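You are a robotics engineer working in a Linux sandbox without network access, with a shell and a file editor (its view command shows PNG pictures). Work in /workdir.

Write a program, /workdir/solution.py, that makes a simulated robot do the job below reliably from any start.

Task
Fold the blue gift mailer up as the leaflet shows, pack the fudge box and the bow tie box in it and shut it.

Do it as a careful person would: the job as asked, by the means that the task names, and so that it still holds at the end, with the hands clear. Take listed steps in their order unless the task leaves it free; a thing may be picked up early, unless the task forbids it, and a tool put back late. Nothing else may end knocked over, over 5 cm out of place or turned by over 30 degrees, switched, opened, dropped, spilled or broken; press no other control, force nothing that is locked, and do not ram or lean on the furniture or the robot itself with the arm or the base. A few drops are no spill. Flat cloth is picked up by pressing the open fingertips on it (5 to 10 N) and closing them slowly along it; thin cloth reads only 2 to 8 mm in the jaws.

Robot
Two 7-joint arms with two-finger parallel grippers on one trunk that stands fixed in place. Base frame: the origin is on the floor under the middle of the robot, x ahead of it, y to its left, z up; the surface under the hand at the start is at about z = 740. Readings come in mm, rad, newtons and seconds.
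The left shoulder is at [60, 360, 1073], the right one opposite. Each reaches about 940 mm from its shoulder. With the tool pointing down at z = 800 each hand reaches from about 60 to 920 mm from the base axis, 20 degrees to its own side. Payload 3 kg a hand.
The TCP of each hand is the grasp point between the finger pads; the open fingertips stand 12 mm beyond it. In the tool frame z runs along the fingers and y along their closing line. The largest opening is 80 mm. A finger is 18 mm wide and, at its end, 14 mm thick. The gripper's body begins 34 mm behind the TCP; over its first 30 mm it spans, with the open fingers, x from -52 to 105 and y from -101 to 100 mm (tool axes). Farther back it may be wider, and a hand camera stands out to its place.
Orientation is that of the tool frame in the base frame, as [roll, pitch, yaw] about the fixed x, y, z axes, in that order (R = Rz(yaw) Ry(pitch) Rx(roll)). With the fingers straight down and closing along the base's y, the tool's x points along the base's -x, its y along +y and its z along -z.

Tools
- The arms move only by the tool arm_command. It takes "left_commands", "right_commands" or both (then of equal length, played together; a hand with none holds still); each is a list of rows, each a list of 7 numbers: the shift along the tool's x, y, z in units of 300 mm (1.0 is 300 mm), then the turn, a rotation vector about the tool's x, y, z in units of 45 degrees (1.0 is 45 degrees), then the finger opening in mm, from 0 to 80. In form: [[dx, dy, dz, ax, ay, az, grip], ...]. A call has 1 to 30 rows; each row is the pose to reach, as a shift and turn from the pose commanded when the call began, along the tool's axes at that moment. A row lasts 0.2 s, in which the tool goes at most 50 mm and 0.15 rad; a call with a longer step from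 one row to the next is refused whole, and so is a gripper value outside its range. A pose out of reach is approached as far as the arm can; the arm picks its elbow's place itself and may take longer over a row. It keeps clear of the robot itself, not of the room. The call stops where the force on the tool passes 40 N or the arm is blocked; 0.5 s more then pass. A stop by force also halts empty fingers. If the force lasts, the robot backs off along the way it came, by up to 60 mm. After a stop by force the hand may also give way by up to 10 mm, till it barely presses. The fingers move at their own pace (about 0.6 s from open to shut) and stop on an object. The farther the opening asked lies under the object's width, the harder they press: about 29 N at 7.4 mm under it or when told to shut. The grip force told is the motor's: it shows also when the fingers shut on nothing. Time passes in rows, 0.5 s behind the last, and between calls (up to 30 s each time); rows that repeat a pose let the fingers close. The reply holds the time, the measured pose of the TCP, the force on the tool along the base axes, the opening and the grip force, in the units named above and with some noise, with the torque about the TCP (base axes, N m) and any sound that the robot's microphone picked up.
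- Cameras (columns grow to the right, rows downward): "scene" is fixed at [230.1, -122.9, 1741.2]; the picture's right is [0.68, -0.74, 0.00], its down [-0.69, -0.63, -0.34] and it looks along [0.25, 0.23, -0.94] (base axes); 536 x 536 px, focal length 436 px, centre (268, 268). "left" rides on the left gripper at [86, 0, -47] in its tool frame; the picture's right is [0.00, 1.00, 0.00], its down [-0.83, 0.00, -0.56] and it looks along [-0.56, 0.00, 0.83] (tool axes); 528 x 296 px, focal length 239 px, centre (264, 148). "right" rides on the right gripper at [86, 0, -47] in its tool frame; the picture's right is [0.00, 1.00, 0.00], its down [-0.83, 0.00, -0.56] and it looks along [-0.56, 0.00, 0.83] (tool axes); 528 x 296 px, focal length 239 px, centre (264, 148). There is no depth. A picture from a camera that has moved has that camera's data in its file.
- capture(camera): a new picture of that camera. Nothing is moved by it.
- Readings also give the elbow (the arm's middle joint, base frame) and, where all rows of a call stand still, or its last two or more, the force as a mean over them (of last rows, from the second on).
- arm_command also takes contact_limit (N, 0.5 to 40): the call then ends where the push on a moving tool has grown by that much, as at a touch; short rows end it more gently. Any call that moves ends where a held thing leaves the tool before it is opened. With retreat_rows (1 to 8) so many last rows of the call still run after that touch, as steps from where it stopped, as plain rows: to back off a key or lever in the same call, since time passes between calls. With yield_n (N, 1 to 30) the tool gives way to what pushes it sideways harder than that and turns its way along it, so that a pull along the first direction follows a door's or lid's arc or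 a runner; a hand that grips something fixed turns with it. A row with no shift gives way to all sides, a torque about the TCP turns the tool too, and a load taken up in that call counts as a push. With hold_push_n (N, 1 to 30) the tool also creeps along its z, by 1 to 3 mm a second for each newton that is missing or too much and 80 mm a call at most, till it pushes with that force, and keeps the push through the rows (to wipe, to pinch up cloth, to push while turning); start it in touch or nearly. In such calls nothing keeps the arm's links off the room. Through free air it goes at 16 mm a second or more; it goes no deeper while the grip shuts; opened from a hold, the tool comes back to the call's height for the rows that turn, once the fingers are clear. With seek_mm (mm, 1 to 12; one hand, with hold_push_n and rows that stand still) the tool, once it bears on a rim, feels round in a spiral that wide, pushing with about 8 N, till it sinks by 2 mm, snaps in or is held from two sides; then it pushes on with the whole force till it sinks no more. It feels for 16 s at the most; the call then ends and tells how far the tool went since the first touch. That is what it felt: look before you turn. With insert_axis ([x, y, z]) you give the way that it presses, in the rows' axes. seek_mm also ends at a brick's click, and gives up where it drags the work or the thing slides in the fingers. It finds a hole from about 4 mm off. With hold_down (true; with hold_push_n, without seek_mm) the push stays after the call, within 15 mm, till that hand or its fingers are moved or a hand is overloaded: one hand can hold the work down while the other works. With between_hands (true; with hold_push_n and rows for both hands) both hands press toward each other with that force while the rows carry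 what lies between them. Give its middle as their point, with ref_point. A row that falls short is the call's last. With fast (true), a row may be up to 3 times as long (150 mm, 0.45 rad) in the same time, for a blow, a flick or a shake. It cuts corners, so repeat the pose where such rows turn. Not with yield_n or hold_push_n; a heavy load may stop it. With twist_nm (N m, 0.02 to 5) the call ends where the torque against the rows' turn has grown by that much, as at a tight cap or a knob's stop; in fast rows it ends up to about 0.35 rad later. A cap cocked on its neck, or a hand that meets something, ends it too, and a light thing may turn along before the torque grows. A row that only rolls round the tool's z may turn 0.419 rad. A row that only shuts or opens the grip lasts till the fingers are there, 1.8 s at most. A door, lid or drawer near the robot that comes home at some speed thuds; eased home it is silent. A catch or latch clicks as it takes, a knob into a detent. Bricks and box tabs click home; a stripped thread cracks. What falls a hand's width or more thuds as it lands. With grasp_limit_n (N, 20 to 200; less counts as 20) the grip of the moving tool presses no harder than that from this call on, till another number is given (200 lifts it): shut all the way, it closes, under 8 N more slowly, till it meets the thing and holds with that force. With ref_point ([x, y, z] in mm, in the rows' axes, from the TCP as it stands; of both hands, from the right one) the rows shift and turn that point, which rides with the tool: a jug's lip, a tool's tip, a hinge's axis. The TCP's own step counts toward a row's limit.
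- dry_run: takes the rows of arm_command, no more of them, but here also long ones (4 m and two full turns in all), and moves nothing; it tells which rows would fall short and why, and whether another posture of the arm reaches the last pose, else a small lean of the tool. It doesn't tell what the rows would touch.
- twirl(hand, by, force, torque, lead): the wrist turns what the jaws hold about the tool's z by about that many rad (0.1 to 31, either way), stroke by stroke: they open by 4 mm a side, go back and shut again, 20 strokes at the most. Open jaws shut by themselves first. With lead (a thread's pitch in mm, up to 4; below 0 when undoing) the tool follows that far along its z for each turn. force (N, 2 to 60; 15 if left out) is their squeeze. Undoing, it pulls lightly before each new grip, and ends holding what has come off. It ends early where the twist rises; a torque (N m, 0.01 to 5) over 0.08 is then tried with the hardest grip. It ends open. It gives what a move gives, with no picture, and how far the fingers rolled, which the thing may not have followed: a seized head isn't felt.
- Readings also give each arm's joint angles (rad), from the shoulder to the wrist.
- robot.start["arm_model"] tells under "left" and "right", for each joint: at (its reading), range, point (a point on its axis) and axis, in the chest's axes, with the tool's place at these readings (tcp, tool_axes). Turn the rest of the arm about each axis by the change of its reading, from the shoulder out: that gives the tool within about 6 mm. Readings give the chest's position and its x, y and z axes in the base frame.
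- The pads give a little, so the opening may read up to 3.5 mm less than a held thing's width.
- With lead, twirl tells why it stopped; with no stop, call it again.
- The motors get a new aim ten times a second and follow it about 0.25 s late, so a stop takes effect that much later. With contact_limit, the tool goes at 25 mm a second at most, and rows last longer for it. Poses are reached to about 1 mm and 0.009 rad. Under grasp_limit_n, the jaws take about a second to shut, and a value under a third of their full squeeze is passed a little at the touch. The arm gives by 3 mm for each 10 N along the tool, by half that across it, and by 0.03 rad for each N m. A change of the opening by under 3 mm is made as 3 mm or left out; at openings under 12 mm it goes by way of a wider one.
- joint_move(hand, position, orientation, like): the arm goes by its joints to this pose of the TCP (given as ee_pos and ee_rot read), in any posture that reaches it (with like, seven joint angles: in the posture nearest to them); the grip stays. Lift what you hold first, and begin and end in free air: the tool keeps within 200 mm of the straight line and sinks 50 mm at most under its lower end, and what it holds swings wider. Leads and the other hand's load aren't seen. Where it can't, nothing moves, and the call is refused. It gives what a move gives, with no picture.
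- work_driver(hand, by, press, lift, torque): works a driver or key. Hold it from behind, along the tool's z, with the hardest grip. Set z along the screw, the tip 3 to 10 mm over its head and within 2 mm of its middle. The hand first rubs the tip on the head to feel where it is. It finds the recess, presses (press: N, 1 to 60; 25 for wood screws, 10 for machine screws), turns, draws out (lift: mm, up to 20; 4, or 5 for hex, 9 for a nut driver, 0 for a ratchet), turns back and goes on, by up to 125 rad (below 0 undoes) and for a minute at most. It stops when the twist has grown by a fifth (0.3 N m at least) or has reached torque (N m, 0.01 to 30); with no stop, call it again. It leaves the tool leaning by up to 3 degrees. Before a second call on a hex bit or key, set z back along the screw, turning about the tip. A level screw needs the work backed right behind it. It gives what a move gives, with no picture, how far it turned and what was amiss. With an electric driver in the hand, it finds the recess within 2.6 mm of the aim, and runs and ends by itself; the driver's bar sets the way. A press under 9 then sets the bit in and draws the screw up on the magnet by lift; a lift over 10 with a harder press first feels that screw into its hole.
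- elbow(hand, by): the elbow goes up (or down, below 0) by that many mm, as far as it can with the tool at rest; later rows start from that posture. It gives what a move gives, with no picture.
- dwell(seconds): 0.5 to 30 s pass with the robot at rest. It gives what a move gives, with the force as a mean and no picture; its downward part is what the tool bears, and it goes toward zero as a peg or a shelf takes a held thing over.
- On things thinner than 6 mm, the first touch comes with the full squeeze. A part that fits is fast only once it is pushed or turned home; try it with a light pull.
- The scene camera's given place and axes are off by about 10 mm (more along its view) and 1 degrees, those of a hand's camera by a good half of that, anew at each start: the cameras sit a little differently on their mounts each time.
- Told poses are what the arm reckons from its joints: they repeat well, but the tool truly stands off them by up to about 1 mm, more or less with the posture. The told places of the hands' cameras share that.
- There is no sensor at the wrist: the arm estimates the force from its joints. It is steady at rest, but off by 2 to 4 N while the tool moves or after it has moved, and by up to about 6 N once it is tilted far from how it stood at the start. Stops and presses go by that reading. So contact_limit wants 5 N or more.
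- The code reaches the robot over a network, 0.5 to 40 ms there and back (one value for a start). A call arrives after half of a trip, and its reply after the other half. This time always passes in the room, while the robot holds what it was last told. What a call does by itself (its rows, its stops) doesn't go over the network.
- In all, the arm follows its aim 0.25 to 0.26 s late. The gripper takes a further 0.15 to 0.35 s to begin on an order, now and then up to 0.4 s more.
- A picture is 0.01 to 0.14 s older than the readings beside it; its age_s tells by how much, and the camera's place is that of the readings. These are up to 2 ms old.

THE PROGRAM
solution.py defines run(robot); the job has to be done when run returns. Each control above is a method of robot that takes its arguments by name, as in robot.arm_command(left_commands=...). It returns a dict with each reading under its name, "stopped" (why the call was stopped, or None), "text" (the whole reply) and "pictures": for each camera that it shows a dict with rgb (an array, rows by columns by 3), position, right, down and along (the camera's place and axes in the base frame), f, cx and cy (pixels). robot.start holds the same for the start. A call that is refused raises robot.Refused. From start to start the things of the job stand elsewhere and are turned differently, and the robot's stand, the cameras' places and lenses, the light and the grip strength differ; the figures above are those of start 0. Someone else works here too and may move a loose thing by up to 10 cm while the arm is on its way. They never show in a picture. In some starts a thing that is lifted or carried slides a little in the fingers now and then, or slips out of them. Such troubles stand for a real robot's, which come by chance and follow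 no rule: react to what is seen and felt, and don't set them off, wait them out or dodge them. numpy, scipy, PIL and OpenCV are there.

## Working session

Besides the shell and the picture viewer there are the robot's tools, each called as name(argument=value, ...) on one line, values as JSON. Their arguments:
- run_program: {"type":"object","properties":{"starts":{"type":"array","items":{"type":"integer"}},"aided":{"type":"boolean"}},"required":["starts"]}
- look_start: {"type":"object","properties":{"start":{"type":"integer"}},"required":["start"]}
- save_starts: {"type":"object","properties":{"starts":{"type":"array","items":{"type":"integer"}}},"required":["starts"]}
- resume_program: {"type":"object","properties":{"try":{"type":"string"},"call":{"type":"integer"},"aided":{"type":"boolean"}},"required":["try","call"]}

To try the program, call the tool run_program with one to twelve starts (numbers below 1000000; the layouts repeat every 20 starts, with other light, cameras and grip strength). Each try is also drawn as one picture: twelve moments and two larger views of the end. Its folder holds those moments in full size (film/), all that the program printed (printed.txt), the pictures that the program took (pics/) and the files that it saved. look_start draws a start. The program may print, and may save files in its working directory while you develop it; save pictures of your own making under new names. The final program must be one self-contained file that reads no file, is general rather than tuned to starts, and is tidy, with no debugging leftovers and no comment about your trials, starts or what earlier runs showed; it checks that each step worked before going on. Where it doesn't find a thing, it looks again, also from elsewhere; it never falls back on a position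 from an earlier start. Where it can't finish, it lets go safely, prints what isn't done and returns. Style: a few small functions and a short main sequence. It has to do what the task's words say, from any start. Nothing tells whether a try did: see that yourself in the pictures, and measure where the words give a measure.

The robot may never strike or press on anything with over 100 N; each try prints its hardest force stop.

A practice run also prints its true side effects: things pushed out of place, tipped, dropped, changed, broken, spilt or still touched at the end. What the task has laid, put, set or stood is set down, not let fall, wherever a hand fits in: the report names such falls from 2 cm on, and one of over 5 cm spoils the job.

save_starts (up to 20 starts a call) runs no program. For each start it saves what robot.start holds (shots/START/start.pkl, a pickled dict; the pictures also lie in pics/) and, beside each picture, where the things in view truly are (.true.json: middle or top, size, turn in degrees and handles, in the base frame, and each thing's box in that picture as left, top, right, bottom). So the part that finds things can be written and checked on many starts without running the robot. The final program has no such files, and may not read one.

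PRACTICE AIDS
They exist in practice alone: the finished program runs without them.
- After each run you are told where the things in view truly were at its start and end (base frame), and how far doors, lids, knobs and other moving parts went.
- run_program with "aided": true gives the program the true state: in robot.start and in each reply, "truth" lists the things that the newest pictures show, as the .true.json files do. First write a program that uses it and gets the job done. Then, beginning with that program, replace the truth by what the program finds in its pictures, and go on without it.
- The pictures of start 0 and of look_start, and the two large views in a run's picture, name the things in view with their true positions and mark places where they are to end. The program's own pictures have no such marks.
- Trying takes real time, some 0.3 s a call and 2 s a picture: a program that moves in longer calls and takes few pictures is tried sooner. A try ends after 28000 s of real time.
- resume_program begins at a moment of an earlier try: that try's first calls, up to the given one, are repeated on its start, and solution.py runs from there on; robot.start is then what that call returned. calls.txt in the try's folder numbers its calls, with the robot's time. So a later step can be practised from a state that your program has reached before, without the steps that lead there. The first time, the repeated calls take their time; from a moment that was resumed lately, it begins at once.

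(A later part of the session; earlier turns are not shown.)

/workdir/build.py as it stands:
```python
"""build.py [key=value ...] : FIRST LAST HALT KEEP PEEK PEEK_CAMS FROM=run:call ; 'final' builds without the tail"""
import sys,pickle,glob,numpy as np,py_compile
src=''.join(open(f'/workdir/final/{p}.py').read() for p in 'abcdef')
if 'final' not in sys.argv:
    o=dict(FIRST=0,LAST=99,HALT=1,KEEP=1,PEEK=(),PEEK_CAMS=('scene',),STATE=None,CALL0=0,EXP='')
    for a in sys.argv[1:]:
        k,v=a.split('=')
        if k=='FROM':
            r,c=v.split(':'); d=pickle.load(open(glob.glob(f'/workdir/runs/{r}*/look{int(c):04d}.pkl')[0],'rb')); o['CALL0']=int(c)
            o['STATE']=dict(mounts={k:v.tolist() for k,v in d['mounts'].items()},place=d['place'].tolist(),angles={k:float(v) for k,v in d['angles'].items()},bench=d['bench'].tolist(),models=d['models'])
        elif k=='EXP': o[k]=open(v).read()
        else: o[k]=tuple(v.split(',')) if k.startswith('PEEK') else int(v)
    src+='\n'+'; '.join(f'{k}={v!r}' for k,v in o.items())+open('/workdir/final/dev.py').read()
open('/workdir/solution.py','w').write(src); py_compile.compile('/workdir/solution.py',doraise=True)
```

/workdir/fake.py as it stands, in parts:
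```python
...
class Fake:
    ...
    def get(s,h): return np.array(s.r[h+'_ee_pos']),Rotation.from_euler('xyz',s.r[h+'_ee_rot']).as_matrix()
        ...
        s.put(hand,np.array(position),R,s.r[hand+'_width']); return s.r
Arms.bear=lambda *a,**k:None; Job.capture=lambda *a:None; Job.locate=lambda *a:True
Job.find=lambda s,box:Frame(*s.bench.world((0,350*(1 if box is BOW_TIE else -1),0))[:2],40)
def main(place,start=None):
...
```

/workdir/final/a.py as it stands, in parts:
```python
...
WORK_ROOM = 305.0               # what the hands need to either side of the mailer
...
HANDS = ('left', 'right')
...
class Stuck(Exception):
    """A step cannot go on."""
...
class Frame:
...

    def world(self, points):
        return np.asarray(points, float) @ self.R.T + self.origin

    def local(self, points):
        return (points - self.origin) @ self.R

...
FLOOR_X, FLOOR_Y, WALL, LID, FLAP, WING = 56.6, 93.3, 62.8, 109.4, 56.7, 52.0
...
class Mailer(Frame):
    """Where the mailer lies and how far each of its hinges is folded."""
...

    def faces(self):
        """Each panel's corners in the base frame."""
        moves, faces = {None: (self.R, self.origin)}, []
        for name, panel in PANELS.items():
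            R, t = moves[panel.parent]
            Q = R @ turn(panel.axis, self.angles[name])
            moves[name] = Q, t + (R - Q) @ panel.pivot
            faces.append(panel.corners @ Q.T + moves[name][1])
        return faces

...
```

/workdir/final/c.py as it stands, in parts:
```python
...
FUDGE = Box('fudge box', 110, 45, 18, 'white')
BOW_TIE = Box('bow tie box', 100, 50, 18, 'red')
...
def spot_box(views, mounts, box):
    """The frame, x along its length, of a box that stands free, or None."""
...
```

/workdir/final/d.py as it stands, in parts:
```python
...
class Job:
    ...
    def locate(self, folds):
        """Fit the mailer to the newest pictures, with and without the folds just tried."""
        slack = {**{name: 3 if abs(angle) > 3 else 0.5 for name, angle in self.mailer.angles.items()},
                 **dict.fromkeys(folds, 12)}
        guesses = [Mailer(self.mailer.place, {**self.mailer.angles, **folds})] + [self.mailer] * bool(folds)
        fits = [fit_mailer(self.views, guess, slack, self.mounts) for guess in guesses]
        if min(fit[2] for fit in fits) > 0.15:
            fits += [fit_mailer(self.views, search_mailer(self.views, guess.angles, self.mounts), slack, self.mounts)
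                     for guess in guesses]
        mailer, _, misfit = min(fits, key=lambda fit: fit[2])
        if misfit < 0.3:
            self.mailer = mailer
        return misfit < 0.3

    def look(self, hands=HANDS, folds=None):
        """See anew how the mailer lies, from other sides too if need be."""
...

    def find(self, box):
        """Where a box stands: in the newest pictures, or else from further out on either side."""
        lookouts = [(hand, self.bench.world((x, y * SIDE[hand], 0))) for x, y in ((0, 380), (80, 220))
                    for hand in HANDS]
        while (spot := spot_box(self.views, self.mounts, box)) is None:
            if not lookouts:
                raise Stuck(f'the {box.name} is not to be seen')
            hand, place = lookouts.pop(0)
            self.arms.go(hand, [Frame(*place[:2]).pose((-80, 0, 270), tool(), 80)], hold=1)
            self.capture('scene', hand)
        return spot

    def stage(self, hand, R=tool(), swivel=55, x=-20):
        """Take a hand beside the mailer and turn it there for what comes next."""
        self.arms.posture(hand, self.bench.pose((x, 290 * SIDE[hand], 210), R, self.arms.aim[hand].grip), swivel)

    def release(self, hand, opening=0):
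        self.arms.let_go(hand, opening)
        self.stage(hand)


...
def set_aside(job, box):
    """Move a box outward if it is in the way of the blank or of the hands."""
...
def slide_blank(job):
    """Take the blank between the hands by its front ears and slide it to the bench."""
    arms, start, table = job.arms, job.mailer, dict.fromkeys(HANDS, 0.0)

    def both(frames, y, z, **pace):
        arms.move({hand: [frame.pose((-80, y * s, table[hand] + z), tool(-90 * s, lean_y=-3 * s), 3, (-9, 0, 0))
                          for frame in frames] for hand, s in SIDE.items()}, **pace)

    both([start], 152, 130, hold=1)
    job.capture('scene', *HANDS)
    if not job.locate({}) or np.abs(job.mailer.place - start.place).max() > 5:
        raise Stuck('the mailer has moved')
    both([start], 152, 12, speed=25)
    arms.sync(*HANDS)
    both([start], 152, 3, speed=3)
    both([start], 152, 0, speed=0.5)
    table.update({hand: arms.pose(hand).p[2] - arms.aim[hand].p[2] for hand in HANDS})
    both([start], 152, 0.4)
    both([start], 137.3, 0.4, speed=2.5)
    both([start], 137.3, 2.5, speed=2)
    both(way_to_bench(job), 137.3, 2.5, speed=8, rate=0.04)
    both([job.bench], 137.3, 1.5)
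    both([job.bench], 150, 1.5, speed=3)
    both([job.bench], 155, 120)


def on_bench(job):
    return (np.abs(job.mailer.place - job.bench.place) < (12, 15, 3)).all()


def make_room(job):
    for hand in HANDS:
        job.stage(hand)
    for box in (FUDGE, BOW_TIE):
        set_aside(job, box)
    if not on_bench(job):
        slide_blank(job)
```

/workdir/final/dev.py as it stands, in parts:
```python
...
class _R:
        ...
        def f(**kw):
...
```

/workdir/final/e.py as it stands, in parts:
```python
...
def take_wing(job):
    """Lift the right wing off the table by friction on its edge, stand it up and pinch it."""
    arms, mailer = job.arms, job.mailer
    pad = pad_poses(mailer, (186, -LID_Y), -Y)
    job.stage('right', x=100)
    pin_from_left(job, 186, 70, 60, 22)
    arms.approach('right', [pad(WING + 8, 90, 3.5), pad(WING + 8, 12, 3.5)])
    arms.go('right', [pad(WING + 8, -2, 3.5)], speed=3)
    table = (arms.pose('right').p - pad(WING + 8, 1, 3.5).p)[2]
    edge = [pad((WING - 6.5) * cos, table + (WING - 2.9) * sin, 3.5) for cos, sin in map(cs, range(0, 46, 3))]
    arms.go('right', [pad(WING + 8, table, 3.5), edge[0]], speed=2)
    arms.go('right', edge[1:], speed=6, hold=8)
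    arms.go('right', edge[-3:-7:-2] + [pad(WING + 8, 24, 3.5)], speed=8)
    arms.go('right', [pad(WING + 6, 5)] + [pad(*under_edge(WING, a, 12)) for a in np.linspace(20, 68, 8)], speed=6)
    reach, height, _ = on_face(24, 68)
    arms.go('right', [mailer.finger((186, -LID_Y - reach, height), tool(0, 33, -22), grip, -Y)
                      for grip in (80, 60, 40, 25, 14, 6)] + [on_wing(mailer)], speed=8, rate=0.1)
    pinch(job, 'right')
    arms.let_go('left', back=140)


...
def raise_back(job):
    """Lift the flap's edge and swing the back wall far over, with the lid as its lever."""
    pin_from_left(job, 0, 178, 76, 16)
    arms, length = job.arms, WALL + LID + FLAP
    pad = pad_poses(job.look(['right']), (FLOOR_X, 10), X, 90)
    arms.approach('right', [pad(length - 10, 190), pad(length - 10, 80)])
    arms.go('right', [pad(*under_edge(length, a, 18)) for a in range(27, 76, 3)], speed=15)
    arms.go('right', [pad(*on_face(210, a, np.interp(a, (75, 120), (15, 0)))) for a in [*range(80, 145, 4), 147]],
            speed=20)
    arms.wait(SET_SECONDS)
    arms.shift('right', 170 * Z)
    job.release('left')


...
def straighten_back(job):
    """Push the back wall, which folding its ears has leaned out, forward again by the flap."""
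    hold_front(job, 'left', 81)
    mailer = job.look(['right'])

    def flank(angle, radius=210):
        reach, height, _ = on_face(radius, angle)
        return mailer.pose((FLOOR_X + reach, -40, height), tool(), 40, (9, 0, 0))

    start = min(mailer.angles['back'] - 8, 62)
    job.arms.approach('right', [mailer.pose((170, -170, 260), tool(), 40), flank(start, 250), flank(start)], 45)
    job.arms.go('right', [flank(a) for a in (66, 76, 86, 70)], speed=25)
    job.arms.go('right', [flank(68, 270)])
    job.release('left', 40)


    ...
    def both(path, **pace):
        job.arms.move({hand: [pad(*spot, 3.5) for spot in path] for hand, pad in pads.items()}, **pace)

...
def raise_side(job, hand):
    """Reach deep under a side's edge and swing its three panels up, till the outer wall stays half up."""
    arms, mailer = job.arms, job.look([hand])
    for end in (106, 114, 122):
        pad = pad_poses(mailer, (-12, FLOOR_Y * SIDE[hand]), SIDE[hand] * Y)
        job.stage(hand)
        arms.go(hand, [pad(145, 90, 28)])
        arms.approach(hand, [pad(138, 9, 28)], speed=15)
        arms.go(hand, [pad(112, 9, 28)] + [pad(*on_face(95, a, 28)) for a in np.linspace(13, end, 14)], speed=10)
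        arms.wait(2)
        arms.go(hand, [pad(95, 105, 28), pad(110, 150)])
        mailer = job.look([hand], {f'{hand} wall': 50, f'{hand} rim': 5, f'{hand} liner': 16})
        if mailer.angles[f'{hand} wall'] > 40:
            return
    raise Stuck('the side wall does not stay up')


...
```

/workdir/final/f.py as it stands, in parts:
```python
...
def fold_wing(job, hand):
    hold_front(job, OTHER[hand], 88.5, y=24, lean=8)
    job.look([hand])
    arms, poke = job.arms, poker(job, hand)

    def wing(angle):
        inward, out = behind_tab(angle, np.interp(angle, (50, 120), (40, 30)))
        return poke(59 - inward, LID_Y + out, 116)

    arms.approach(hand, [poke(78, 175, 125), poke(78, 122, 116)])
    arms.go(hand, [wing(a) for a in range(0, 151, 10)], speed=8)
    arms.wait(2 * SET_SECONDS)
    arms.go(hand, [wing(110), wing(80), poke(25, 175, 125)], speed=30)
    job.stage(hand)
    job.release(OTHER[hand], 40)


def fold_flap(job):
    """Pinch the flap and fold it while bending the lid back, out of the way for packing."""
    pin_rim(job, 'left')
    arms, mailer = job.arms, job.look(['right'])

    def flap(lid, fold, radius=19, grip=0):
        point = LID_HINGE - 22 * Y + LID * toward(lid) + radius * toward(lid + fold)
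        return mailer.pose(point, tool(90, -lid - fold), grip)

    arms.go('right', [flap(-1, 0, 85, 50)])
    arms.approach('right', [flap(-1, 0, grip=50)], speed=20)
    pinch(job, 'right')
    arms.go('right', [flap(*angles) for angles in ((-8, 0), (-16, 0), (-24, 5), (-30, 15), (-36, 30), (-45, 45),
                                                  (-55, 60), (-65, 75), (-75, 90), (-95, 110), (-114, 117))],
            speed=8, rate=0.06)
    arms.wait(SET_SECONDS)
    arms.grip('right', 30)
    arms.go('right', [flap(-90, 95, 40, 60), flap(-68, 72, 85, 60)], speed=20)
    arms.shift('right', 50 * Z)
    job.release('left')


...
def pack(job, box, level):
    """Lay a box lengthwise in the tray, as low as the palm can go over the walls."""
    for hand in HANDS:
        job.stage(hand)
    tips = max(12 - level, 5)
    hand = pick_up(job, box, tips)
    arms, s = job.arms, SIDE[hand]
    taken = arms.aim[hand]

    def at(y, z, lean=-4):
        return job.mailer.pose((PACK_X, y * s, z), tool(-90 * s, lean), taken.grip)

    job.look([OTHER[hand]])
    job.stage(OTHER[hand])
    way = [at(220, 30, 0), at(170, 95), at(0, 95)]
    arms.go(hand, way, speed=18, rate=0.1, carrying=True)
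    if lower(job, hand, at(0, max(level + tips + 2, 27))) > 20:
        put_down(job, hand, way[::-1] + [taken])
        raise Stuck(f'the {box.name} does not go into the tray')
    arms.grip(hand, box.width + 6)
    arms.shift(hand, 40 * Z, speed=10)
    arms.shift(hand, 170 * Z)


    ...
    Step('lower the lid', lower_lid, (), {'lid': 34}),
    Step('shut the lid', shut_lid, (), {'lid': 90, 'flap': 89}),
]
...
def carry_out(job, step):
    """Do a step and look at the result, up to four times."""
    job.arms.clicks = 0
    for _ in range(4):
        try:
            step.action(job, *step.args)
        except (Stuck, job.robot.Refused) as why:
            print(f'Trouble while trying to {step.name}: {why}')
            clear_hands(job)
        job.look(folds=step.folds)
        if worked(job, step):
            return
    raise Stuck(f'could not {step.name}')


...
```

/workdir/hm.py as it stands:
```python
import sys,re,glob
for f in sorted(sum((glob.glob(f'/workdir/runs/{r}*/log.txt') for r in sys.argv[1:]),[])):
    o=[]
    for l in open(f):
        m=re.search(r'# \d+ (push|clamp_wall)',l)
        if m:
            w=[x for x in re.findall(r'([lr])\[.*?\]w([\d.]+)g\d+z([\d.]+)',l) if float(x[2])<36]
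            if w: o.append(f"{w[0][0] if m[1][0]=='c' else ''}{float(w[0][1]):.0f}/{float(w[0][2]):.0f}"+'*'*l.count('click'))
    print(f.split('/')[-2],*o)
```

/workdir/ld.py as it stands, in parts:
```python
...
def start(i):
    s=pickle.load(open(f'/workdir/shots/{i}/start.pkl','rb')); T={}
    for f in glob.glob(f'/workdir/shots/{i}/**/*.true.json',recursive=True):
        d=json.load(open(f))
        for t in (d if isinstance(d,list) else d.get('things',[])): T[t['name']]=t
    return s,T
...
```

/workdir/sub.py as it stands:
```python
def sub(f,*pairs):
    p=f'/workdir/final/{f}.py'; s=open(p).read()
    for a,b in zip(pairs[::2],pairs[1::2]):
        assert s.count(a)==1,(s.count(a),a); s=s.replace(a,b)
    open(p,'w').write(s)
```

```bash
cd /workdir && grep -n "class Frame" -A32 final/a.py | head -50 && python3 - <<'E'
from sub import sub
sub('d',"""        guesses = [Mailer(self.mailer.place, {**self.mailer.angles, **folds})] + [self.mailer] * bool(folds)
""","""        guesses = [self.mailer.folded(folds, share) for share in ((1, 0, 0.5) if folds else (0,))]
""",
"with and without the folds just tried.","with the folds just tried made, missed or half made.",
"min(fits, key=lambda fit: fit[2])","min(fits, key=lambda fit: max(fit[2], 0.02))",
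"""    def find(self, box):
""",'''    def confirm(self, hand):
        """Look with the free hand whether the mailer still lies where the other took hold of it."""
        before = self.mailer
        if not self.look([hand]).near(before, (8, 8, 4)):
            raise Stuck('the mailer has moved')
        return self.mailer

    def find(self, box):
''',
"""    def release(self, hand, opening=0):
""","""    def stand_by(self):
        for hand in HANDS:
            self.stage(hand)

    def release(self, hand, opening=0):
""",
"np.abs(job.mailer.place - start.place).max() > 5:","not job.mailer.near(start, 5):",
"(np.abs(job.mailer.place - job.bench.place) < (12, 15, 3)).all()","job.mailer.near(job.bench, (12, 15, 3))",
"""    for hand in HANDS:
        job.stage(hand)
    for box in (FUDGE, BOW_TIE):
        set_aside(job, box)
    if not on_bench(job):
        slide_blank(job)
""",'''    job.stand_by()
    for box in (FUDGE, BOW_TIE):
        set_aside(job, box)
    if not on_bench(job):
        slide_blank(job)


def keep_room(job):
    """Set aside a box that the newest pictures show in the hands' way."""
    for box in (FUDGE, BOW_TIE):
        spot = spot_box(job.views, job.mounts, box)
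        if spot and FLOOR_Y < abs(job.bench.local(spot.origin)[1]) < WORK_ROOM:
            job.stand_by()
            set_aside(job, box)
''')
sub('a',"""    def faces(self):
""",'''    def folded(self, folds, share):
        """The mailer with those hinges that share of the way to their new angles."""
        return Mailer(self.place, {name: angle + share * (folds.get(name, angle) - angle)
                                   for name, angle in self.angles.items()})

    def faces(self):
''',"""    def world(self""","""    def near(self, other, tolerance):
        return (np.abs(self.place - other.place) < tolerance).all()

    def world(self""")
sub('e',"job.look(['right']), (FLOOR_X","job.confirm('right'), (FLOOR_X",
"    job.look([hand])\n","    job.confirm(hand)\n",
"    mailer = job.look(['right'])","    mailer = job.confirm('right')",
"job.arms, job.look([hand])","job.arms, job.confirm(hand)",
"""    for hand in HANDS:
        job.stage(hand)
    both(""","""    job.stand_by()
    both(""",
"""    arms, mailer = job.arms, job.mailer
    take_wing(job)
""","""    if not on_bench(job):
        make_room(job)
        job.look()
    arms, mailer = job.arms, job.mailer
    take_wing(job)
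""")
s=open('final/f.py').read().replace("job.look(['right'])","job.confirm('right')"); open('final/f.py','w').write(s)
sub('f',"    job.look([hand])\n","    job.confirm(hand)\n",
"""    for hand in HANDS:
        job.stage(hand)
    tips""","""    job.stand_by()
    tips""",
"{'lid': 90, 'flap': 89}),","{'lid': 90, 'flap': 89}, 8),",
"""            step.action(job, *step.args)
""","""            if step.folds:
                keep_room(job)
            step.action(job, *step.args)
""")
s=open('fake.py').read().replace("Job.find=","overhang=lambda j,h,b:b.length/2\nJob.find=",1); open('fake.py','w').write(s)
E
python3 fake.py | cut -c1-120 | tail -28; python3 build.py HALT=0 KEEP=0
```

```text
56:class Frame:
57-    """A place and a heading on the table."""
58-
59-    def __init__(self, x, y, yaw=0.0):
60-        self.place = np.array([x, y, yaw], float)
61-        self.origin = np.array([x, y, TABLE])
62-        self.R = turn(Z, yaw)
63-
64-    def world(self, points):
65-        return np.asarray(points, float) @ self.R.T + self.origin
66-
67-    def local(self, points):
68-        return (points - self.origin) @ self.R
69-
70-    def pose(self, point, R, grip, part=(0, 0, 0)):
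71-        """The pose that puts a part of the hand (tool axes, from between the tips) at a point."""
72-        R = self.R @ R
73-        return Pose(self.world(point) - R @ (TIP * Z + part), R, grip)
74-
75-    def finger(self, point, R, grip, side, out=0, back=0):
76-        """The same for the pad's end of the finger on that side, or a spot out and back from it."""
77-        return self.pose(point, R, grip, (0, np.sign(side @ R[:, 1]) * (grip / 2 + out), -back))
78-
79-    def swung(self, pose, hinge_x, angle):
80-        """A pose turned about a cross hinge of the floor, its top going toward +x."""
81-        hinge, Q = self.world([hinge_x, 0, HALF_CARD]), turn(self.R @ Y, angle)
82-        return Pose(hinge + Q @ (pose.p - hinge), Q @ pose.R, pose.grip)
83-
84-
85-# ---------------------------------------------------------------- the mailer's cut
86-
87-FLOOR_X, FLOOR_Y, WALL, LID, FLAP, WING = 56.6, 93.3, 62.8, 109.4, 56.7, 52.0
88-EAR_Y, LID_Y, BLANK_Y = 89.8, 82.0, 223.0
(535, -50, -12) None
  lay the blank straight       reach 593 527 room 407 low 45 []
  crease the front and back wa reach 762 769 room 238 low 14 []
  fold the back wall up        reach 566 812 room 274 low 19 []
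  fold the front wall up       reach 566 520 room 274 low 19 []
  fold the right ears in       reach 538 494 room 236 low 7 []
  fold the left ears in        reach 625 489 room 236 low 7 []
  crease the sides             reach 571 489 room 246 low 42 []
  straighten the back wall     reach 537 710 room 0 low 47 []Traceback (most recent call last):
  File "/workdir/fake.py", line 45, in <module>
    main((535,-50,-12)); main((535,-50,-12),(628,-5,-66)); main((425,0,0),(419,-171,32))
    ~~~~^^^^^^^^^^^^^^^
  File "/workdir/fake.py", line 33, in main
    f.log=[]; st.action(job,*st.args); job.mailer=Mailer(place,{**job.mailer.angles,**st.folds}); job.look()
              ~~~~~~~~~^^^^^^^^^^^^^^
  File "<string>", line 1055, in fold_first_side
  File "<string>", line 984, in raise_side
Stuck: the side wall does not stay up
```

```bash
cd /workdir && sed -i "s/Job.locate=lambda \*a:True/Job.locate=lambda s,f:(setattr(s,'mailer',s.mailer.folded(f,1)),True)[1]/" fake.py && python3 fake.py | cut -c1-120 | tail -16; python3 build.py HALT=0 KEEP=0
```

```text
  straighten the back wall     reach 537 710 room 0 low 47 []
  fold and lock the right side reach 735 509 room 301 low 24 []
  fold and lock the left side  reach 589 474 room 301 low 24 []
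  fold the left wing           reach 593 488 room 0 low 85 []
  fold the right wing          reach 550 471 room 0 low 85 []
  fold the flap                reach 585 696 room 0 low 36 []
  pack the fudge box           reach 539 572 room 390 low 55 []
  pack the bow tie box         reach 629 488 room 390 low 51 []
  lower the lid                reach 585 786 room 0 low 36 []
  shut the lid                 reach 585 608 room 0 low 36 []
(535, -50, -12) (628, -5, -66)
  lay the blank straight       reach 719 567 room 407 low 45 []
(425, 0, 0) (419, -171, 32)
  lay the blank straight       reach 521 438 room 490 low 45 []
left [(-120, np.float64(-1.1)), (-60, np.float64(-0.1)), (0, np.float64(1.0)), (60, np.float64(2.0)), (120, np.float64(-
right [(-120, np.float64(-3.2)), (-60, np.float64(2.0)), (0, np.float64(1.0)), (60, np.float64(-0.1)), (120, np.float64(
```

run_program(starts=[36,37,38,39,53,55], aided=true)

```text
start 36: the program ran to its end; ended at 974 s after 563 calls; force stops 0; side effects: none; picture: runs/104_start36/film.png
truly, at the start (base frame, mm): blue gift mailer middle [539.0, 74.0, 741.0], turned -78.0 degrees; fudge box middle [486.0, -299.0, 749.0], turned 15.0 degrees; blue gift mailer inside top [543.0, 75.0, 743.0], turned -78.0 degrees; bow tie box middle [541.0, 413.0, 749.0], turned 114.0 degrees; blue gift mailer left inner wall middle [499.0, 264.0, 741.0], turned to 0.0 degrees (shut 90.0, open 0.0); blue gift mailer left wall top middle [506.0, 231.0, 741.0], turned to 0.0 degrees (shut 90.0, open 0.0); blue gift mailer left outer wall middle [513.0, 197.0, 741.0], turned to -0.0 degrees (shut 90.0, open 0.0); blue gift mailer left front ear middle [431.0, 169.0, 741.0], turned to -0.0 degrees (shut 90.0, open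 0.0); blue gift mailer left back ear middle [600.0, 205.0, 741.0], turned to 0.0 degrees (shut 90.0, open 0.0); blue gift mailer right inner wall middle [579.0, -116.0, 741.0], turned to 0.0 degrees (shut 90.0, open 0.0); blue gift mailer right wall top middle [572.0, -82.0, 741.0], turned to 0.0 degrees (shut 90.0, open 0.0); blue gift mailer right outer wall middle [564.0, -48.0, 741.0], turned to -0.0 degrees (shut 90.0, open 0.0); blue gift mailer right front ear middle [478.0, -56.0, 741.0], turned to -0.0 degrees (shut 90.0, open 0.0); blue gift mailer left lid wing middle [689.0, 213.0, 741.0], turned to 0.0 degrees (shut 90.0, open 0.0); blue gift mailer right back ear middle [647.0, -20.0, 741.0], turned to 0.0 degrees (shut 90.0, open 0.0); blue gift mailer front wall middle [453.0, 57.0, 741.0], turned to 0.0 degrees (shut 90.0, open 0.0)
truly, at the end (base frame, mm): blue gift mailer right wall top middle [446.0, -90.0, 805.0], turned to 88.0 degrees (shut 90.0, open 0.0); blue gift mailer left wall top middle [448.0, 91.0, 804.0], turned to 95.0 degrees (shut 90.0, open 0.0); blue gift mailer right lid wing middle [447.0, -82.0, 779.0], turned to 90.1 degrees (shut 90.0, open 0.0); blue gift mailer left lid wing middle [449.0, 83.0, 779.0], turned to 89.4 degrees (shut 90.0, open 0.0); blue gift mailer right outer wall middle [446.0, -93.0, 773.0], turned to 89.6 degrees (shut 90.0, open 0.0); blue gift mailer left outer wall middle [448.0, 94.0, 773.0], turned to 89.6 degrees (shut 90.0, open 0.0); blue gift mailer right inner wall middle [446.0, -86.0, 774.0], turned to 91.4 degrees (shut 90.0, open 0.0); blue gift mailer left inner wall middle [448.0, 87.0, 773.0], turned to 85.3 degrees (shut 90.0, open 0.0); blue gift mailer lid middle [447.0, 0.0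, 802.0], turned to 91.2 degrees (shut 90.0, open 0.0); blue gift mailer front wall middle [390.0, 1.0, 773.0], turned to 89.3 degrees (shut 90.0, open 0.0); blue gift mailer tuck flap middle [393.0, 1.0, 772.0], turned to 88.4 degrees (shut 90.0, open 0.0); blue gift mailer back wall middle [503.0, 0.0, 773.0], turned to 91.1 degrees (shut 90.0, open 0.0)
truly, parts that move: blue gift mailer left inner wall turns from 90 (shut) to 0 (open) degrees: 0 at the start, 0 to 105.8 on the way, 85.3 at the end; blue gift mailer left wall top turns from 90 (shut) to 0 (open) degrees: 0 at the start, -0.6 to 99.4 on the way, 95 at the end; blue gift mailer left outer wall turns from 90 (shut) to 0 (open) degrees: -0 at the start, -0.1 to 90.4 on the way, 89.6 at the end; blue gift mailer left front ear turns from 90 (shut) to 0 (open) degrees: -0 at the start, -6.1 to 148.3 on the way, 89.5 at the end; blue gift mailer left back ear turns from 90 (shut) to 0 (open) degrees: 0 at the start, -3.9 to 138.9 on the way, 89.5 at the end; blue gift mailer right inner wall turns from 90 (shut) to 0 (open) degrees: 0 at the start, 0 to 117.7 on the way, 91.4 at the end; blue gift mailer right wall top turns from 90 (shut) to 0 (open) degrees: 0 at the start, -0.6 to 89.3 on the way, 88 at the end; blue gift mailer right outer wall turns from 90 (shut) to 0 (open) degrees: -0 at the start, -0 to 93.1 on the way, 89.6 at the end
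done

start 37: the program ran to its end; ended at 974 s after 559 calls; force stops 1, the hardest at 41 N; side effects: none; picture: runs/104_start37/film.png
truly, at the start (base frame, mm): blue gift mailer middle [572.0, -14.0, 741.0], turned -75.0 degrees; fudge box middle [664.0, -316.0, 749.0], turned 167.0 degrees; blue gift mailer inside top [576.0, -13.0, 743.0], turned -75.0 degrees; bow tie box middle [611.0, 401.0, 749.0], turned -5.0 degrees; blue gift mailer left inner wall middle [523.0, 174.0, 741.0], turned to 0.0 degrees (shut 90.0, open 0.0); blue gift mailer left wall top middle [531.0, 141.0, 741.0], turned to 0.0 degrees (shut 90.0, open 0.0); blue gift mailer left outer wall middle [540.0, 107.0, 741.0], turned to -0.0 degrees (shut 90.0, open 0.0); blue gift mailer left back ear middle [627.0, 119.0, 741.0], turned to 0.0 degrees (shut 90.0, open 0.0); blue gift mailer right inner wall middle [622.0, -202.0, 741.0], turned to 0.0 degrees (shut 90.0, open 0.0); blue gift mailer right wall top middle [613.0, -169.0, 741.0], turned to 0.0 degrees (shut 90.0, open 0.0); blue gift mailer right front ear middle [518.0, -147.0, 741.0], turned to -0.0 degrees (shut 90.0, open 0.0); blue gift mailer right outer wall middle [604.0, -135.0, 741.0], turned to -0.0 degrees (shut 90.0, open 0.0); blue gift mailer left front ear middle [459.0, 75.0, 741.0], turned to -0.0 degrees (shut 90.0, open 0.0); blue gift mailer left lid wing middle [714.0, 132.0, 741.0], turned to 0.0 degrees (shut 90.0, open 0.0); blue gift mailer right back ear middle [685.0, -103.0, 741.0], turned to 0.0 degrees (shut 90.0, open 0.0); blue gift mailer back wall middle [657.0, 9.0, 741.0], turned to -0.0 degrees (shut 90.0, open 0.0)
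truly, at the end (base frame, mm): blue gift mailer right wall top middle [519.0, -141.0, 805.0], turned to 87.3 degrees (shut 90.0, open 0.0); blue gift mailer left wall top middle [550.0, 36.0, 805.0], turned to 89.2 degrees (shut 90.0, open 0.0); blue gift mailer right lid wing middle [520.0, -134.0, 780.0], turned to 89.5 degrees (shut 90.0, open 0.0); blue gift mailer right outer wall middle [518.0, -145.0, 773.0], turned to 89.6 degrees (shut 90.0, open 0.0); blue gift mailer right inner wall middle [519.0, -138.0, 774.0], turned to 92.0 degrees (shut 90.0, open 0.0); blue gift mailer left lid wing middle [549.0, 28.0, 780.0], turned to 91.7 degrees (shut 90.0, open 0.0); blue gift mailer left outer wall middle [550.0, 40.0, 773.0], turned to 89.6 degrees (shut 90.0, open 0.0); blue gift mailer left inner wall middle [549.0, 33.0, 774.0], turned to 90.2 degrees (shut 90.0, open 0.0); blue gift mailer lid middle [535.0, -53.0, 804.0], turned to 89.8 degrees (shut 90.0, open 0.0); blue gift mailer tuck flap middle [481.0, -43.0, 775.0], turned to 89.8 degrees (shut 90.0, open 0.0); blue gift mailer front wall middle [478.0, -43.0, 773.0], turned to 89.2 degrees (shut 90.0, open 0.0); blue gift mailer back wall middle [589.0, -62.0, 773.0], turned to 91.1 degrees (shut 90.0, open 0.0)
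truly, parts that move: blue gift mailer left inner wall turns from 90 (shut) to 0 (open) degrees: 0 at the start, 0 to 129.5 on the way, 90.2 at the end; blue gift mailer left wall top turns from 90 (shut) to 0 (open) degrees: 0 at the start, -0.3 to 90.3 on the way, 89.2 at the end; blue gift mailer left outer wall turns from 90 (shut) to 0 (open) degrees: -0 at the start, -0 to 90.5 on the way, 89.6 at the end; blue gift mailer left back ear turns from 90 (shut) to 0 (open) degrees: 0 at the start, -3.7 to 140 on the way, 89.5 at the end; blue gift mailer right inner wall turns from 90 (shut) to 0 (open) degrees: 0 at the start, 0 to 122.2 on the way, 92 at the end; blue gift mailer right wall top turns from 90 (shut) to 0 (open) degrees: 0 at the start, -0.3 to 88.7 on the way, 87.3 at the end; blue gift mailer right front ear turns from 90 (shut) to 0 (open) degrees: -0 at the start, -2.1 to 150.8 on the way, 89.5 at the end; blue gift mailer right outer wall turns from 90 (shut) to 0 (open) degrees: -0 at the start, -0 to 93.9 on the way, 89.6 at the end
done

start 38: the program ran to its end; ended at 965 s after 558 calls; force stops 0; side effects: none; picture: runs/104_start38/film.png
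truly, at the start (base frame, mm): blue gift mailer middle [440.0, -21.0, 741.0], turned -94.0 degrees; fudge box middle [455.0, -371.0, 749.0], turned -1.0 degrees; blue gift mailer inside top [444.0, -21.0, 743.0], turned -94.0 degrees; bow tie box middle [397.0, 322.0, 749.0], turned -176.0 degrees; blue gift mailer left inner wall middle [454.0, 173.0, 741.0], turned to 0.0 degrees (shut 90.0, open 0.0); blue gift mailer left wall top middle [451.0, 139.0, 741.0], turned to 0.0 degrees (shut 90.0, open 0.0); blue gift mailer left back ear middle [534.0, 88.0, 741.0], turned to 0.0 degrees (shut 90.0, open 0.0); blue gift mailer left outer wall middle [449.0, 104.0, 741.0], turned to -0.0 degrees (shut 90.0, open 0.0); blue gift mailer right inner wall middle [426.0, -214.0, 741.0], turned to 0.0 degrees (shut 90.0, open 0.0); blue gift mailer right back ear middle [518.0, -142.0, 741.0], turned to 0.0 degrees (shut 90.0, open 0.0); blue gift mailer left lid wing middle [622.0, 72.0, 741.0], turned to 0.0 degrees (shut 90.0, open 0.0); blue gift mailer right wall top middle [428.0, -180.0, 741.0], turned to 0.0 degrees (shut 90.0, open 0.0); blue gift mailer right lid wing middle [606.0, -138.0, 741.0], turned to 0.0 degrees (shut 90.0, open 0.0); blue gift mailer left front ear middle [362.0, 100.0, 741.0], turned to -0.0 degrees (shut 90.0, open 0.0); blue gift mailer right outer wall middle [431.0, -145.0, 741.0], turned to -0.0 degrees (shut 90.0, open 0.0); blue gift mailer back wall middle [528.0, -27.0, 741.0], turned to -0.0 degrees (shut 90.0, open 0.0)
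truly, at the end (base frame, mm): blue gift mailer right wall top middle [437.0, -102.0, 805.0], turned to 88.8 degrees (shut 90.0, open 0.0); blue gift mailer left wall top middle [438.0, 79.0, 804.0], turned to 94.9 degrees (shut 90.0, open 0.0); blue gift mailer right lid wing middle [438.0, -94.0, 779.0], turned to 89.8 degrees (shut 90.0, open 0.0); blue gift mailer left lid wing middle [439.0, 70.0, 780.0], turned to 90.6 degrees (shut 90.0, open 0.0); blue gift mailer right outer wall middle [437.0, -105.0, 773.0], turned to 89.6 degrees (shut 90.0, open 0.0); blue gift mailer left outer wall middle [439.0, 82.0, 773.0], turned to 89.6 degrees (shut 90.0, open 0.0); blue gift mailer right inner wall middle [437.0, -98.0, 774.0], turned to 90.6 degrees (shut 90.0, open 0.0); blue gift mailer left inner wall middle [438.0, 75.0, 773.0], turned to 85.1 degrees (shut 90.0, open 0.0); blue gift mailer lid middle [438.0, -12.0, 803.0], turned to 90.8 degrees (shut 90.0, open 0.0); blue gift mailer front wall middle [381.0, -11.0, 773.0], turned to 89.3 degrees (shut 90.0, open 0.0); blue gift mailer tuck flap middle [384.0, -11.0, 773.0], turned to 88.8 degrees (shut 90.0, open 0.0); blue gift mailer back wall middle [494.0, -12.0, 773.0], turned to 91.0 degrees (shut 90.0, open 0.0)
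truly, parts that move: blue gift mailer left inner wall turns from 90 (shut) to 0 (open) degrees: 0 at the start, 0 to 99.8 on the way, 85.1 at the end; blue gift mailer left wall top turns from 90 (shut) to 0 (open) degrees: 0 at the start, -0.2 to 99.2 on the way, 94.9 at the end; blue gift mailer left back ear turns from 90 (shut) to 0 (open) degrees: 0 at the start, -3.6 to 136.1 on the way, 89.5 at the end; blue gift mailer left outer wall turns from 90 (shut) to 0 (open) degrees: -0 at the start, -0.4 to 90.4 on the way, 89.6 at the end; blue gift mailer right inner wall turns from 90 (shut) to 0 (open) degrees: 0 at the start, 0 to 115.5 on the way, 90.6 at the end; blue gift mailer right back ear turns from 90 (shut) to 0 (open) degrees: 0 at the start, -1.1 to 139.4 on the way, 89.5 at the end; blue gift mailer left lid wing turns from 90 (shut) to 0 (open) degrees: 0 at the start, 0 to 153.3 on the way, 90.6 at the end; blue gift mailer right wall top turns from 90 (shut) to 0 (open) degrees: 0 at the start, -0.7 to 89.9 on the way, 88.8 at the end
done

start 39: the program ran to its end; ended at 981 s after 553 calls; force stops 0; side effects: none; picture: runs/104_start39/film.png
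truly, at the start (base frame, mm): blue gift mailer middle [457.0, 39.0, 741.0], turned -105.0 degrees; fudge box middle [448.0, -346.0, 749.0], turned 135.0 degrees; blue gift mailer inside top [461.0, 38.0, 743.0], turned -105.0 degrees; bow tie box middle [407.0, 399.0, 749.0], turned 77.0 degrees; blue gift mailer right back ear middle [510.0, -95.0, 741.0], turned to 0.0 degrees (shut 90.0, open 0.0); blue gift mailer right inner wall middle [406.0, -148.0, 741.0], turned to 0.0 degrees (shut 90.0, open 0.0); blue gift mailer right lid wing middle [598.0, -109.0, 741.0], turned to 0.0 degrees (shut 90.0, open 0.0); blue gift mailer right wall top middle [415.0, -115.0, 741.0], turned to 0.0 degrees (shut 90.0, open 0.0); blue gift mailer left inner wall middle [508.0, 226.0, 741.0], turned to 0.0 degrees (shut 90.0, open 0.0); blue gift mailer right outer wall middle [424.0, -82.0, 741.0], turned to -0.0 degrees (shut 90.0, open 0.0); blue gift mailer left wall top middle [499.0, 193.0, 741.0], turned to 0.0 degrees (shut 90.0, open 0.0); blue gift mailer left back ear middle [571.0, 127.0, 741.0], turned to 0.0 degrees (shut 90.0, open 0.0); blue gift mailer left outer wall middle [490.0, 160.0, 741.0], turned to -0.0 degrees (shut 90.0, open 0.0); blue gift mailer left lid wing middle [653.0, 95.0, 741.0], turned to 0.0 degrees (shut 90.0, open 0.0); blue gift mailer back wall middle [542.0, 16.0, 741.0], turned to -0.0 degrees (shut 90.0, open 0.0); blue gift mailer lid middle [625.0, -7.0, 741.0], turned to -0.0 degrees (shut 90.0, open 0.0)
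truly, at the end (base frame, mm): blue gift mailer left wall top middle [453.0, 83.0, 804.0], turned to 94.9 degrees (shut 90.0, open 0.0); blue gift mailer right wall top middle [462.0, -97.0, 805.0], turned to 88.6 degrees (shut 90.0, open 0.0); blue gift mailer left lid wing middle [454.0, 75.0, 780.0], turned to 89.8 degrees (shut 90.0, open 0.0); blue gift mailer right lid wing middle [462.0, -89.0, 780.0], turned to 90.0 degrees (shut 90.0, open 0.0); blue gift mailer left outer wall middle [453.0, 87.0, 773.0], turned to 89.6 degrees (shut 90.0, open 0.0); blue gift mailer left inner wall middle [453.0, 80.0, 773.0], turned to 85.0 degrees (shut 90.0, open 0.0); blue gift mailer right outer wall middle [462.0, -100.0, 773.0], turned to 89.6 degrees (shut 90.0, open 0.0); blue gift mailer right inner wall middle [461.0, -93.0, 774.0], turned to 90.8 degrees (shut 90.0, open 0.0); blue gift mailer lid middle [458.0, -7.0, 803.0], turned to 90.7 degrees (shut 90.0, open 0.0); blue gift mailer tuck flap middle [403.0, -9.0, 773.0], turned to 88.9 degrees (shut 90.0, open 0.0); blue gift mailer front wall middle [400.0, -10.0, 773.0], turned to 89.3 degrees (shut 90.0, open 0.0); blue gift mailer back wall middle [513.0, -4.0, 773.0], turned to 91.0 degrees (shut 90.0, open 0.0)
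truly, parts that move: blue gift mailer right back ear turns from 90 (shut) to 0 (open) degrees: 0 at the start, -1.1 to 142.1 on the way, 89.5 at the end; blue gift mailer right inner wall turns from 90 (shut) to 0 (open) degrees: 0 at the start, 0 to 114.5 on the way, 90.8 at the end; blue gift mailer right lid wing turns from 90 (shut) to 0 (open) degrees: 0 at the start, -3.7 to 152.9 on the way, 90 at the end; blue gift mailer right wall top turns from 90 (shut) to 0 (open) degrees: 0 at the start, -0.3 to 89.8 on the way, 88.6 at the end; blue gift mailer left inner wall turns from 90 (shut) to 0 (open) degrees: 0 at the start, 0 to 100 on the way, 85 at the end; blue gift mailer right outer wall turns from 90 (shut) to 0 (open) degrees: -0 at the start, -0 to 93.2 on the way, 89.6 at the end; blue gift mailer left wall top turns from 90 (shut) to 0 (open) degrees: 0 at the start, -0.2 to 98.3 on the way, 94.9 at the end; blue gift mailer left back ear turns from 90 (shut) to 0 (open) degrees: 0 at the start, -3.7 to 140.5 on the way, 89.5 at the end
done

start 53: the program ran to its end; ended at 1033 s after 585 calls; force stops 0; side effects: none; picture: runs/104_start53/film.png
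truly, at the start (base frame, mm): blue gift mailer middle [464.0, -21.0, 741.0], turned -126.0 degrees; fudge box middle [513.0, -327.0, 749.0], turned 113.0 degrees; blue gift mailer inside top [467.0, -23.0, 743.0], turned -126.0 degrees; bow tie box middle [484.0, 348.0, 749.0], turned -133.0 degrees; blue gift mailer tuck flap middle [672.0, -172.0, 741.0], turned to 0.0 degrees (shut 90.0, open 0.0); blue gift mailer right lid wing middle [543.0, -209.0, 741.0], turned to 0.0 degrees (shut 90.0, open 0.0); blue gift mailer lid middle [605.0, -123.0, 741.0], turned to -0.0 degrees (shut 90.0, open 0.0); blue gift mailer right back ear middle [466.0, -165.0, 741.0], turned to 0.0 degrees (shut 90.0, open 0.0); blue gift mailer back wall middle [535.0, -73.0, 741.0], turned to -0.0 degrees (shut 90.0, open 0.0); blue gift mailer left lid wing middle [667.0, -38.0, 741.0], turned to 0.0 degrees (shut 90.0, open 0.0); blue gift mailer left back ear middle [602.0, 21.0, 741.0], turned to 0.0 degrees (shut 90.0, open 0.0); blue gift mailer left inner wall middle [578.0, 136.0, 741.0], turned to 0.0 degrees (shut 90.0, open 0.0); blue gift mailer right outer wall middle [390.0, -122.0, 741.0], turned to -0.0 degrees (shut 90.0, open 0.0); blue gift mailer left wall top middle [558.0, 109.0, 741.0], turned to 0.0 degrees (shut 90.0, open 0.0); blue gift mailer right wall top middle [370.0, -150.0, 741.0], turned to 0.0 degrees (shut 90.0, open 0.0); gift mailer leaflet middle [913.0, -51.0, 873.0], turned -92.0 degrees
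truly, at the end (base frame, mm): blue gift mailer left wall top middle [446.0, 90.0, 804.0], turned to 95.0 degrees (shut 90.0, open 0.0); blue gift mailer right wall top middle [451.0, -90.0, 805.0], turned to 87.8 degrees (shut 90.0, open 0.0); blue gift mailer left lid wing middle [447.0, 82.0, 780.0], turned to 91.5 degrees (shut 90.0, open 0.0); blue gift mailer right lid wing middle [451.0, -82.0, 780.0], turned to 89.4 degrees (shut 90.0, open 0.0); blue gift mailer left outer wall middle [446.0, 94.0, 773.0], turned to 89.6 degrees (shut 90.0, open 0.0); blue gift mailer right outer wall middle [451.0, -93.0, 773.0], turned to 89.6 degrees (shut 90.0, open 0.0); blue gift mailer left inner wall middle [446.0, 87.0, 773.0], turned to 84.9 degrees (shut 90.0, open 0.0); blue gift mailer right inner wall middle [451.0, -86.0, 774.0], turned to 91.5 degrees (shut 90.0, open 0.0); blue gift mailer lid middle [449.0, 0.0, 803.0], turned to 90.3 degrees (shut 90.0, open 0.0); blue gift mailer tuck flap middle [394.0, -1.0, 774.0], turned to 89.3 degrees (shut 90.0, open 0.0); blue gift mailer front wall middle [391.0, -1.0, 773.0], turned to 89.2 degrees (shut 90.0, open 0.0); blue gift mailer back wall middle [504.0, 2.0, 773.0], turned to 91.1 degrees (shut 90.0, open 0.0)
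truly, parts that move: blue gift mailer tuck flap turns from 90 (shut) to 0 (open) degrees: 0 at the start, -0.6 to 116.6 on the way, 89.3 at the end; blue gift mailer right lid wing turns from 90 (shut) to 0 (open) degrees: 0 at the start, -3.4 to 152.2 on the way, 89.4 at the end; blue gift mailer lid turns from 90 (shut) to 0 (open) degrees: -0 at the start, -113.3 to 90.3 on the way, 90.3 at the end; blue gift mailer right back ear turns from 90 (shut) to 0 (open) degrees: 0 at the start, -1.1 to 139.1 on the way, 89.5 at the end; blue gift mailer back wall turns from 90 (shut) to 0 (open) degrees: -0 at the start, -0 to 137.4 on the way, 91.1 at the end; blue gift mailer left lid wing turns from 90 (shut) to 0 (open) degrees: 0 at the start, 0 to 154.4 on the way, 91.5 at the end; blue gift mailer left back ear turns from 90 (shut) to 0 (open) degrees: 0 at the start, -4 to 140.5 on the way, 89.5 at the end; blue gift mailer left inner wall turns from 90 (shut) to 0 (open) degrees: 0 at the start, 0 to 99.2 on the way, 84.9 at the end
done

start 55: the program ran to its end; ended at 998 s after 583 calls; force stops 0; side effects: none; picture: runs/104_start55/film.png
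truly, at the start (base frame, mm): blue gift mailer middle [443.0, -29.0, 741.0], turned -111.0 degrees; fudge box middle [507.0, -274.0, 749.0], turned 2.0 degrees; blue gift mailer inside top [447.0, -30.0, 743.0], turned -111.0 degrees; bow tie box middle [479.0, 362.0, 749.0], turned 79.0 degrees; blue gift mailer right lid wing middle [570.0, -189.0, 741.0], turned to 0.0 degrees (shut 90.0, open 0.0); blue gift mailer right back ear middle [484.0, -167.0, 741.0], turned to 0.0 degrees (shut 90.0, open 0.0); blue gift mailer left inner wall middle [511.0, 153.0, 741.0], turned to 0.0 degrees (shut 90.0, open 0.0); blue gift mailer tuck flap middle [684.0, -119.0, 741.0], turned to 0.0 degrees (shut 90.0, open 0.0); blue gift mailer lid middle [606.0, -90.0, 741.0], turned to -0.0 degrees (shut 90.0, open 0.0); blue gift mailer left wall top middle [499.0, 121.0, 741.0], turned to 0.0 degrees (shut 90.0, open 0.0); gift mailer leaflet middle [910.0, 107.0, 873.0], turned -85.0 degrees; blue gift mailer right inner wall middle [375.0, -211.0, 741.0], turned to 0.0 degrees (shut 90.0, open 0.0); blue gift mailer right wall top middle [387.0, -179.0, 741.0], turned to 0.0 degrees (shut 90.0, open 0.0); blue gift mailer left back ear middle [564.0, 48.0, 741.0], turned to 0.0 degrees (shut 90.0, open 0.0); blue gift mailer right outer wall middle [399.0, -146.0, 741.0], turned to -0.0 degrees (shut 90.0, open 0.0); blue gift mailer left outer wall middle [487.0, 88.0, 741.0], turned to -0.0 degrees (shut 90.0, open 0.0)
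truly, at the end (base frame, mm): blue gift mailer left wall top middle [453.0, 105.0, 804.0], turned to 95.0 degrees (shut 90.0, open 0.0); blue gift mailer right wall top middle [459.0, -75.0, 805.0], turned to 88.1 degrees (shut 90.0, open 0.0); blue gift mailer left lid wing middle [454.0, 97.0, 780.0], turned to 90.9 degrees (shut 90.0, open 0.0); blue gift mailer right lid wing middle [459.0, -66.0, 780.0], turned to 91.4 degrees (shut 90.0, open 0.0); blue gift mailer left outer wall middle [453.0, 109.0, 773.0], turned to 89.6 degrees (shut 90.0, open 0.0); blue gift mailer left inner wall middle [453.0, 102.0, 773.0], turned to 85.0 degrees (shut 90.0, open 0.0); blue gift mailer right outer wall middle [459.0, -78.0, 773.0], turned to 89.6 degrees (shut 90.0, open 0.0); blue gift mailer right inner wall middle [459.0, -71.0, 774.0], turned to 91.2 degrees (shut 90.0, open 0.0); blue gift mailer lid middle [457.0, 15.0, 803.0], turned to 90.3 degrees (shut 90.0, open 0.0); blue gift mailer tuck flap middle [402.0, 13.0, 774.0], turned to 89.3 degrees (shut 90.0, open 0.0); blue gift mailer front wall middle [399.0, 13.0, 773.0], turned to 89.4 degrees (shut 90.0, open 0.0); blue gift mailer back wall middle [512.0, 17.0, 773.0], turned to 91.0 degrees (shut 90.0, open 0.0)
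truly, parts that move: blue gift mailer right lid wing turns from 90 (shut) to 0 (open) degrees: 0 at the start, -3.5 to 154.7 on the way, 91.4 at the end; blue gift mailer right back ear turns from 90 (shut) to 0 (open) degrees: 0 at the start, -1.1 to 141.3 on the way, 89.5 at the end; blue gift mailer left inner wall turns from 90 (shut) to 0 (open) degrees: 0 at the start, 0 to 101.5 on the way, 85 at the end; blue gift mailer tuck flap turns from 90 (shut) to 0 (open) degrees: 0 at the start, -1 to 115.4 on the way, 89.3 at the end; blue gift mailer lid turns from 90 (shut) to 0 (open) degrees: -0 at the start, -112 to 90.3 on the way, 90.3 at the end; blue gift mailer left wall top turns from 90 (shut) to 0 (open) degrees: 0 at the start, -0.6 to 98.4 on the way, 95 at the end; blue gift mailer right inner wall turns from 90 (shut) to 0 (open) degrees: 0 at the start, 0 to 123.7 on the way, 91.2 at the end; blue gift mailer right wall top turns from 90 (shut) to 0 (open) degrees: 0 at the start, 0 to 89.5 on the way, 88.1 at the end
Trouble while trying to lay the blank straight: the fingers came down on the fudge box
done
```

```bash
cd /workdir; python3 lg.py 104 | cut -c1-260 | head -50; python3 hm.py 104 | cut -c1-200
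```

```text
104_start36 bench [450.  -0.  -0.] 0:57 1:108 2:132 3:156 4:188 5:220 6:233 7:256 8:320 9:371 10:398 11:425 12:453 13:486 14:515 15:539 16:563 | err [(-1.2, 1.5), (-2.0, 0.2), (-0.8, 0.3)] misfit 0.06
104_start37 bench [522. -55. -12.] 0:54 1:107 2:131 3:154 4:186 5:218 6:231 7:253 8:321 9:371 10:399 11:426 12:454 13:483 14:510 15:534 16:559 | err [(-1.1, 2.4), (-1.8, 1.7), (-0.6, 0.8)] misfit 0.03
104_start38 bench [439.  -0.  -0.] 0:54 1:105 2:129 3:153 4:184 5:215 6:228 7:250 8:315 9:365 10:392 11:419 12:447 13:480 14:510 15:534 16:558 | err [(-2.1, 1.4), (-0.9, 2.1), (-0.4, 0.6)] misfit 0.03
104_start39 bench [450.  -0.  -0.] 0:51 1:102 2:126 3:150 4:182 5:214 6:227 7:250 8:314 9:364 10:392 11:420 12:449 13:476 14:505 15:529 16:553 | err [(-1.4, 1.1), (-0.8, 1.4), (-0.3, 0.6)] misfit 0.06
104_start53 bench [450.  -0.  -0.] 0:73 1:125 2:149 3:173 4:205 5:236 6:249 7:272 8:339 9:390 10:418 11:446 12:474 13:507 14:537 15:561 16:585 | err [(-1.6, 1.1), (-1.8, 0.3), (-0.5, 0.6)] misfit 0.03
104_start55 bench [443.  -0.  -0.] 0!:36 0:77 1:128 2:152 3:176 4:207 5:238 6:251 7:274 8:339 9:389 10:417 11:445 12:473 13:506 14:535 15:559 16:583 | err [(-0.4, 1.7), (-0.8, 1.2), (-0.7, 0.5)] misfit 0.03
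    # 19 lower:670<pick_up:702<set_aside:728 l[0, 0, -1]w79.9g0z209.8 r[2, 2, 2]w79.9g0z17.7  stopped in row 11 (right hand): the force on the tool change 
    TROUBLE the fingers came down on the fudge box 
    [443.0, -29.0] -21 t0
    look 36 [0.02] err [0.6, 0.2, 0.4] [443.0, -29.0] -21 t0  | off:
104_start36 r9/27 9/21** 11/20 20/20 l20/31 l16/31 l9/29 10/20** 10/20 19/20
104_start37 r9/26 9/22 13/22 9/21 11/20** 20/19 l9/25 9/22 11/20** 20/20
104_start38 r9/28 10/20** 11/20 20/20 l20/31 l15/31 l10/30** 10/20 11/19 20/19
104_start39 r9/27 10/21** 11/20 20/20 l19/31 l14/30 l10/28** 10/20 11/20 20/20
104_start53 r9/28 9/22 11/22 9/22 11/20** 20/20 l19/31 l14/31 l9/30** 9/20 10/20 19/20
104_start55 r10/26 9/21** 11/20 20/20 l20/30 l18/30 l9/28 9/20** 10/20 20/20
```

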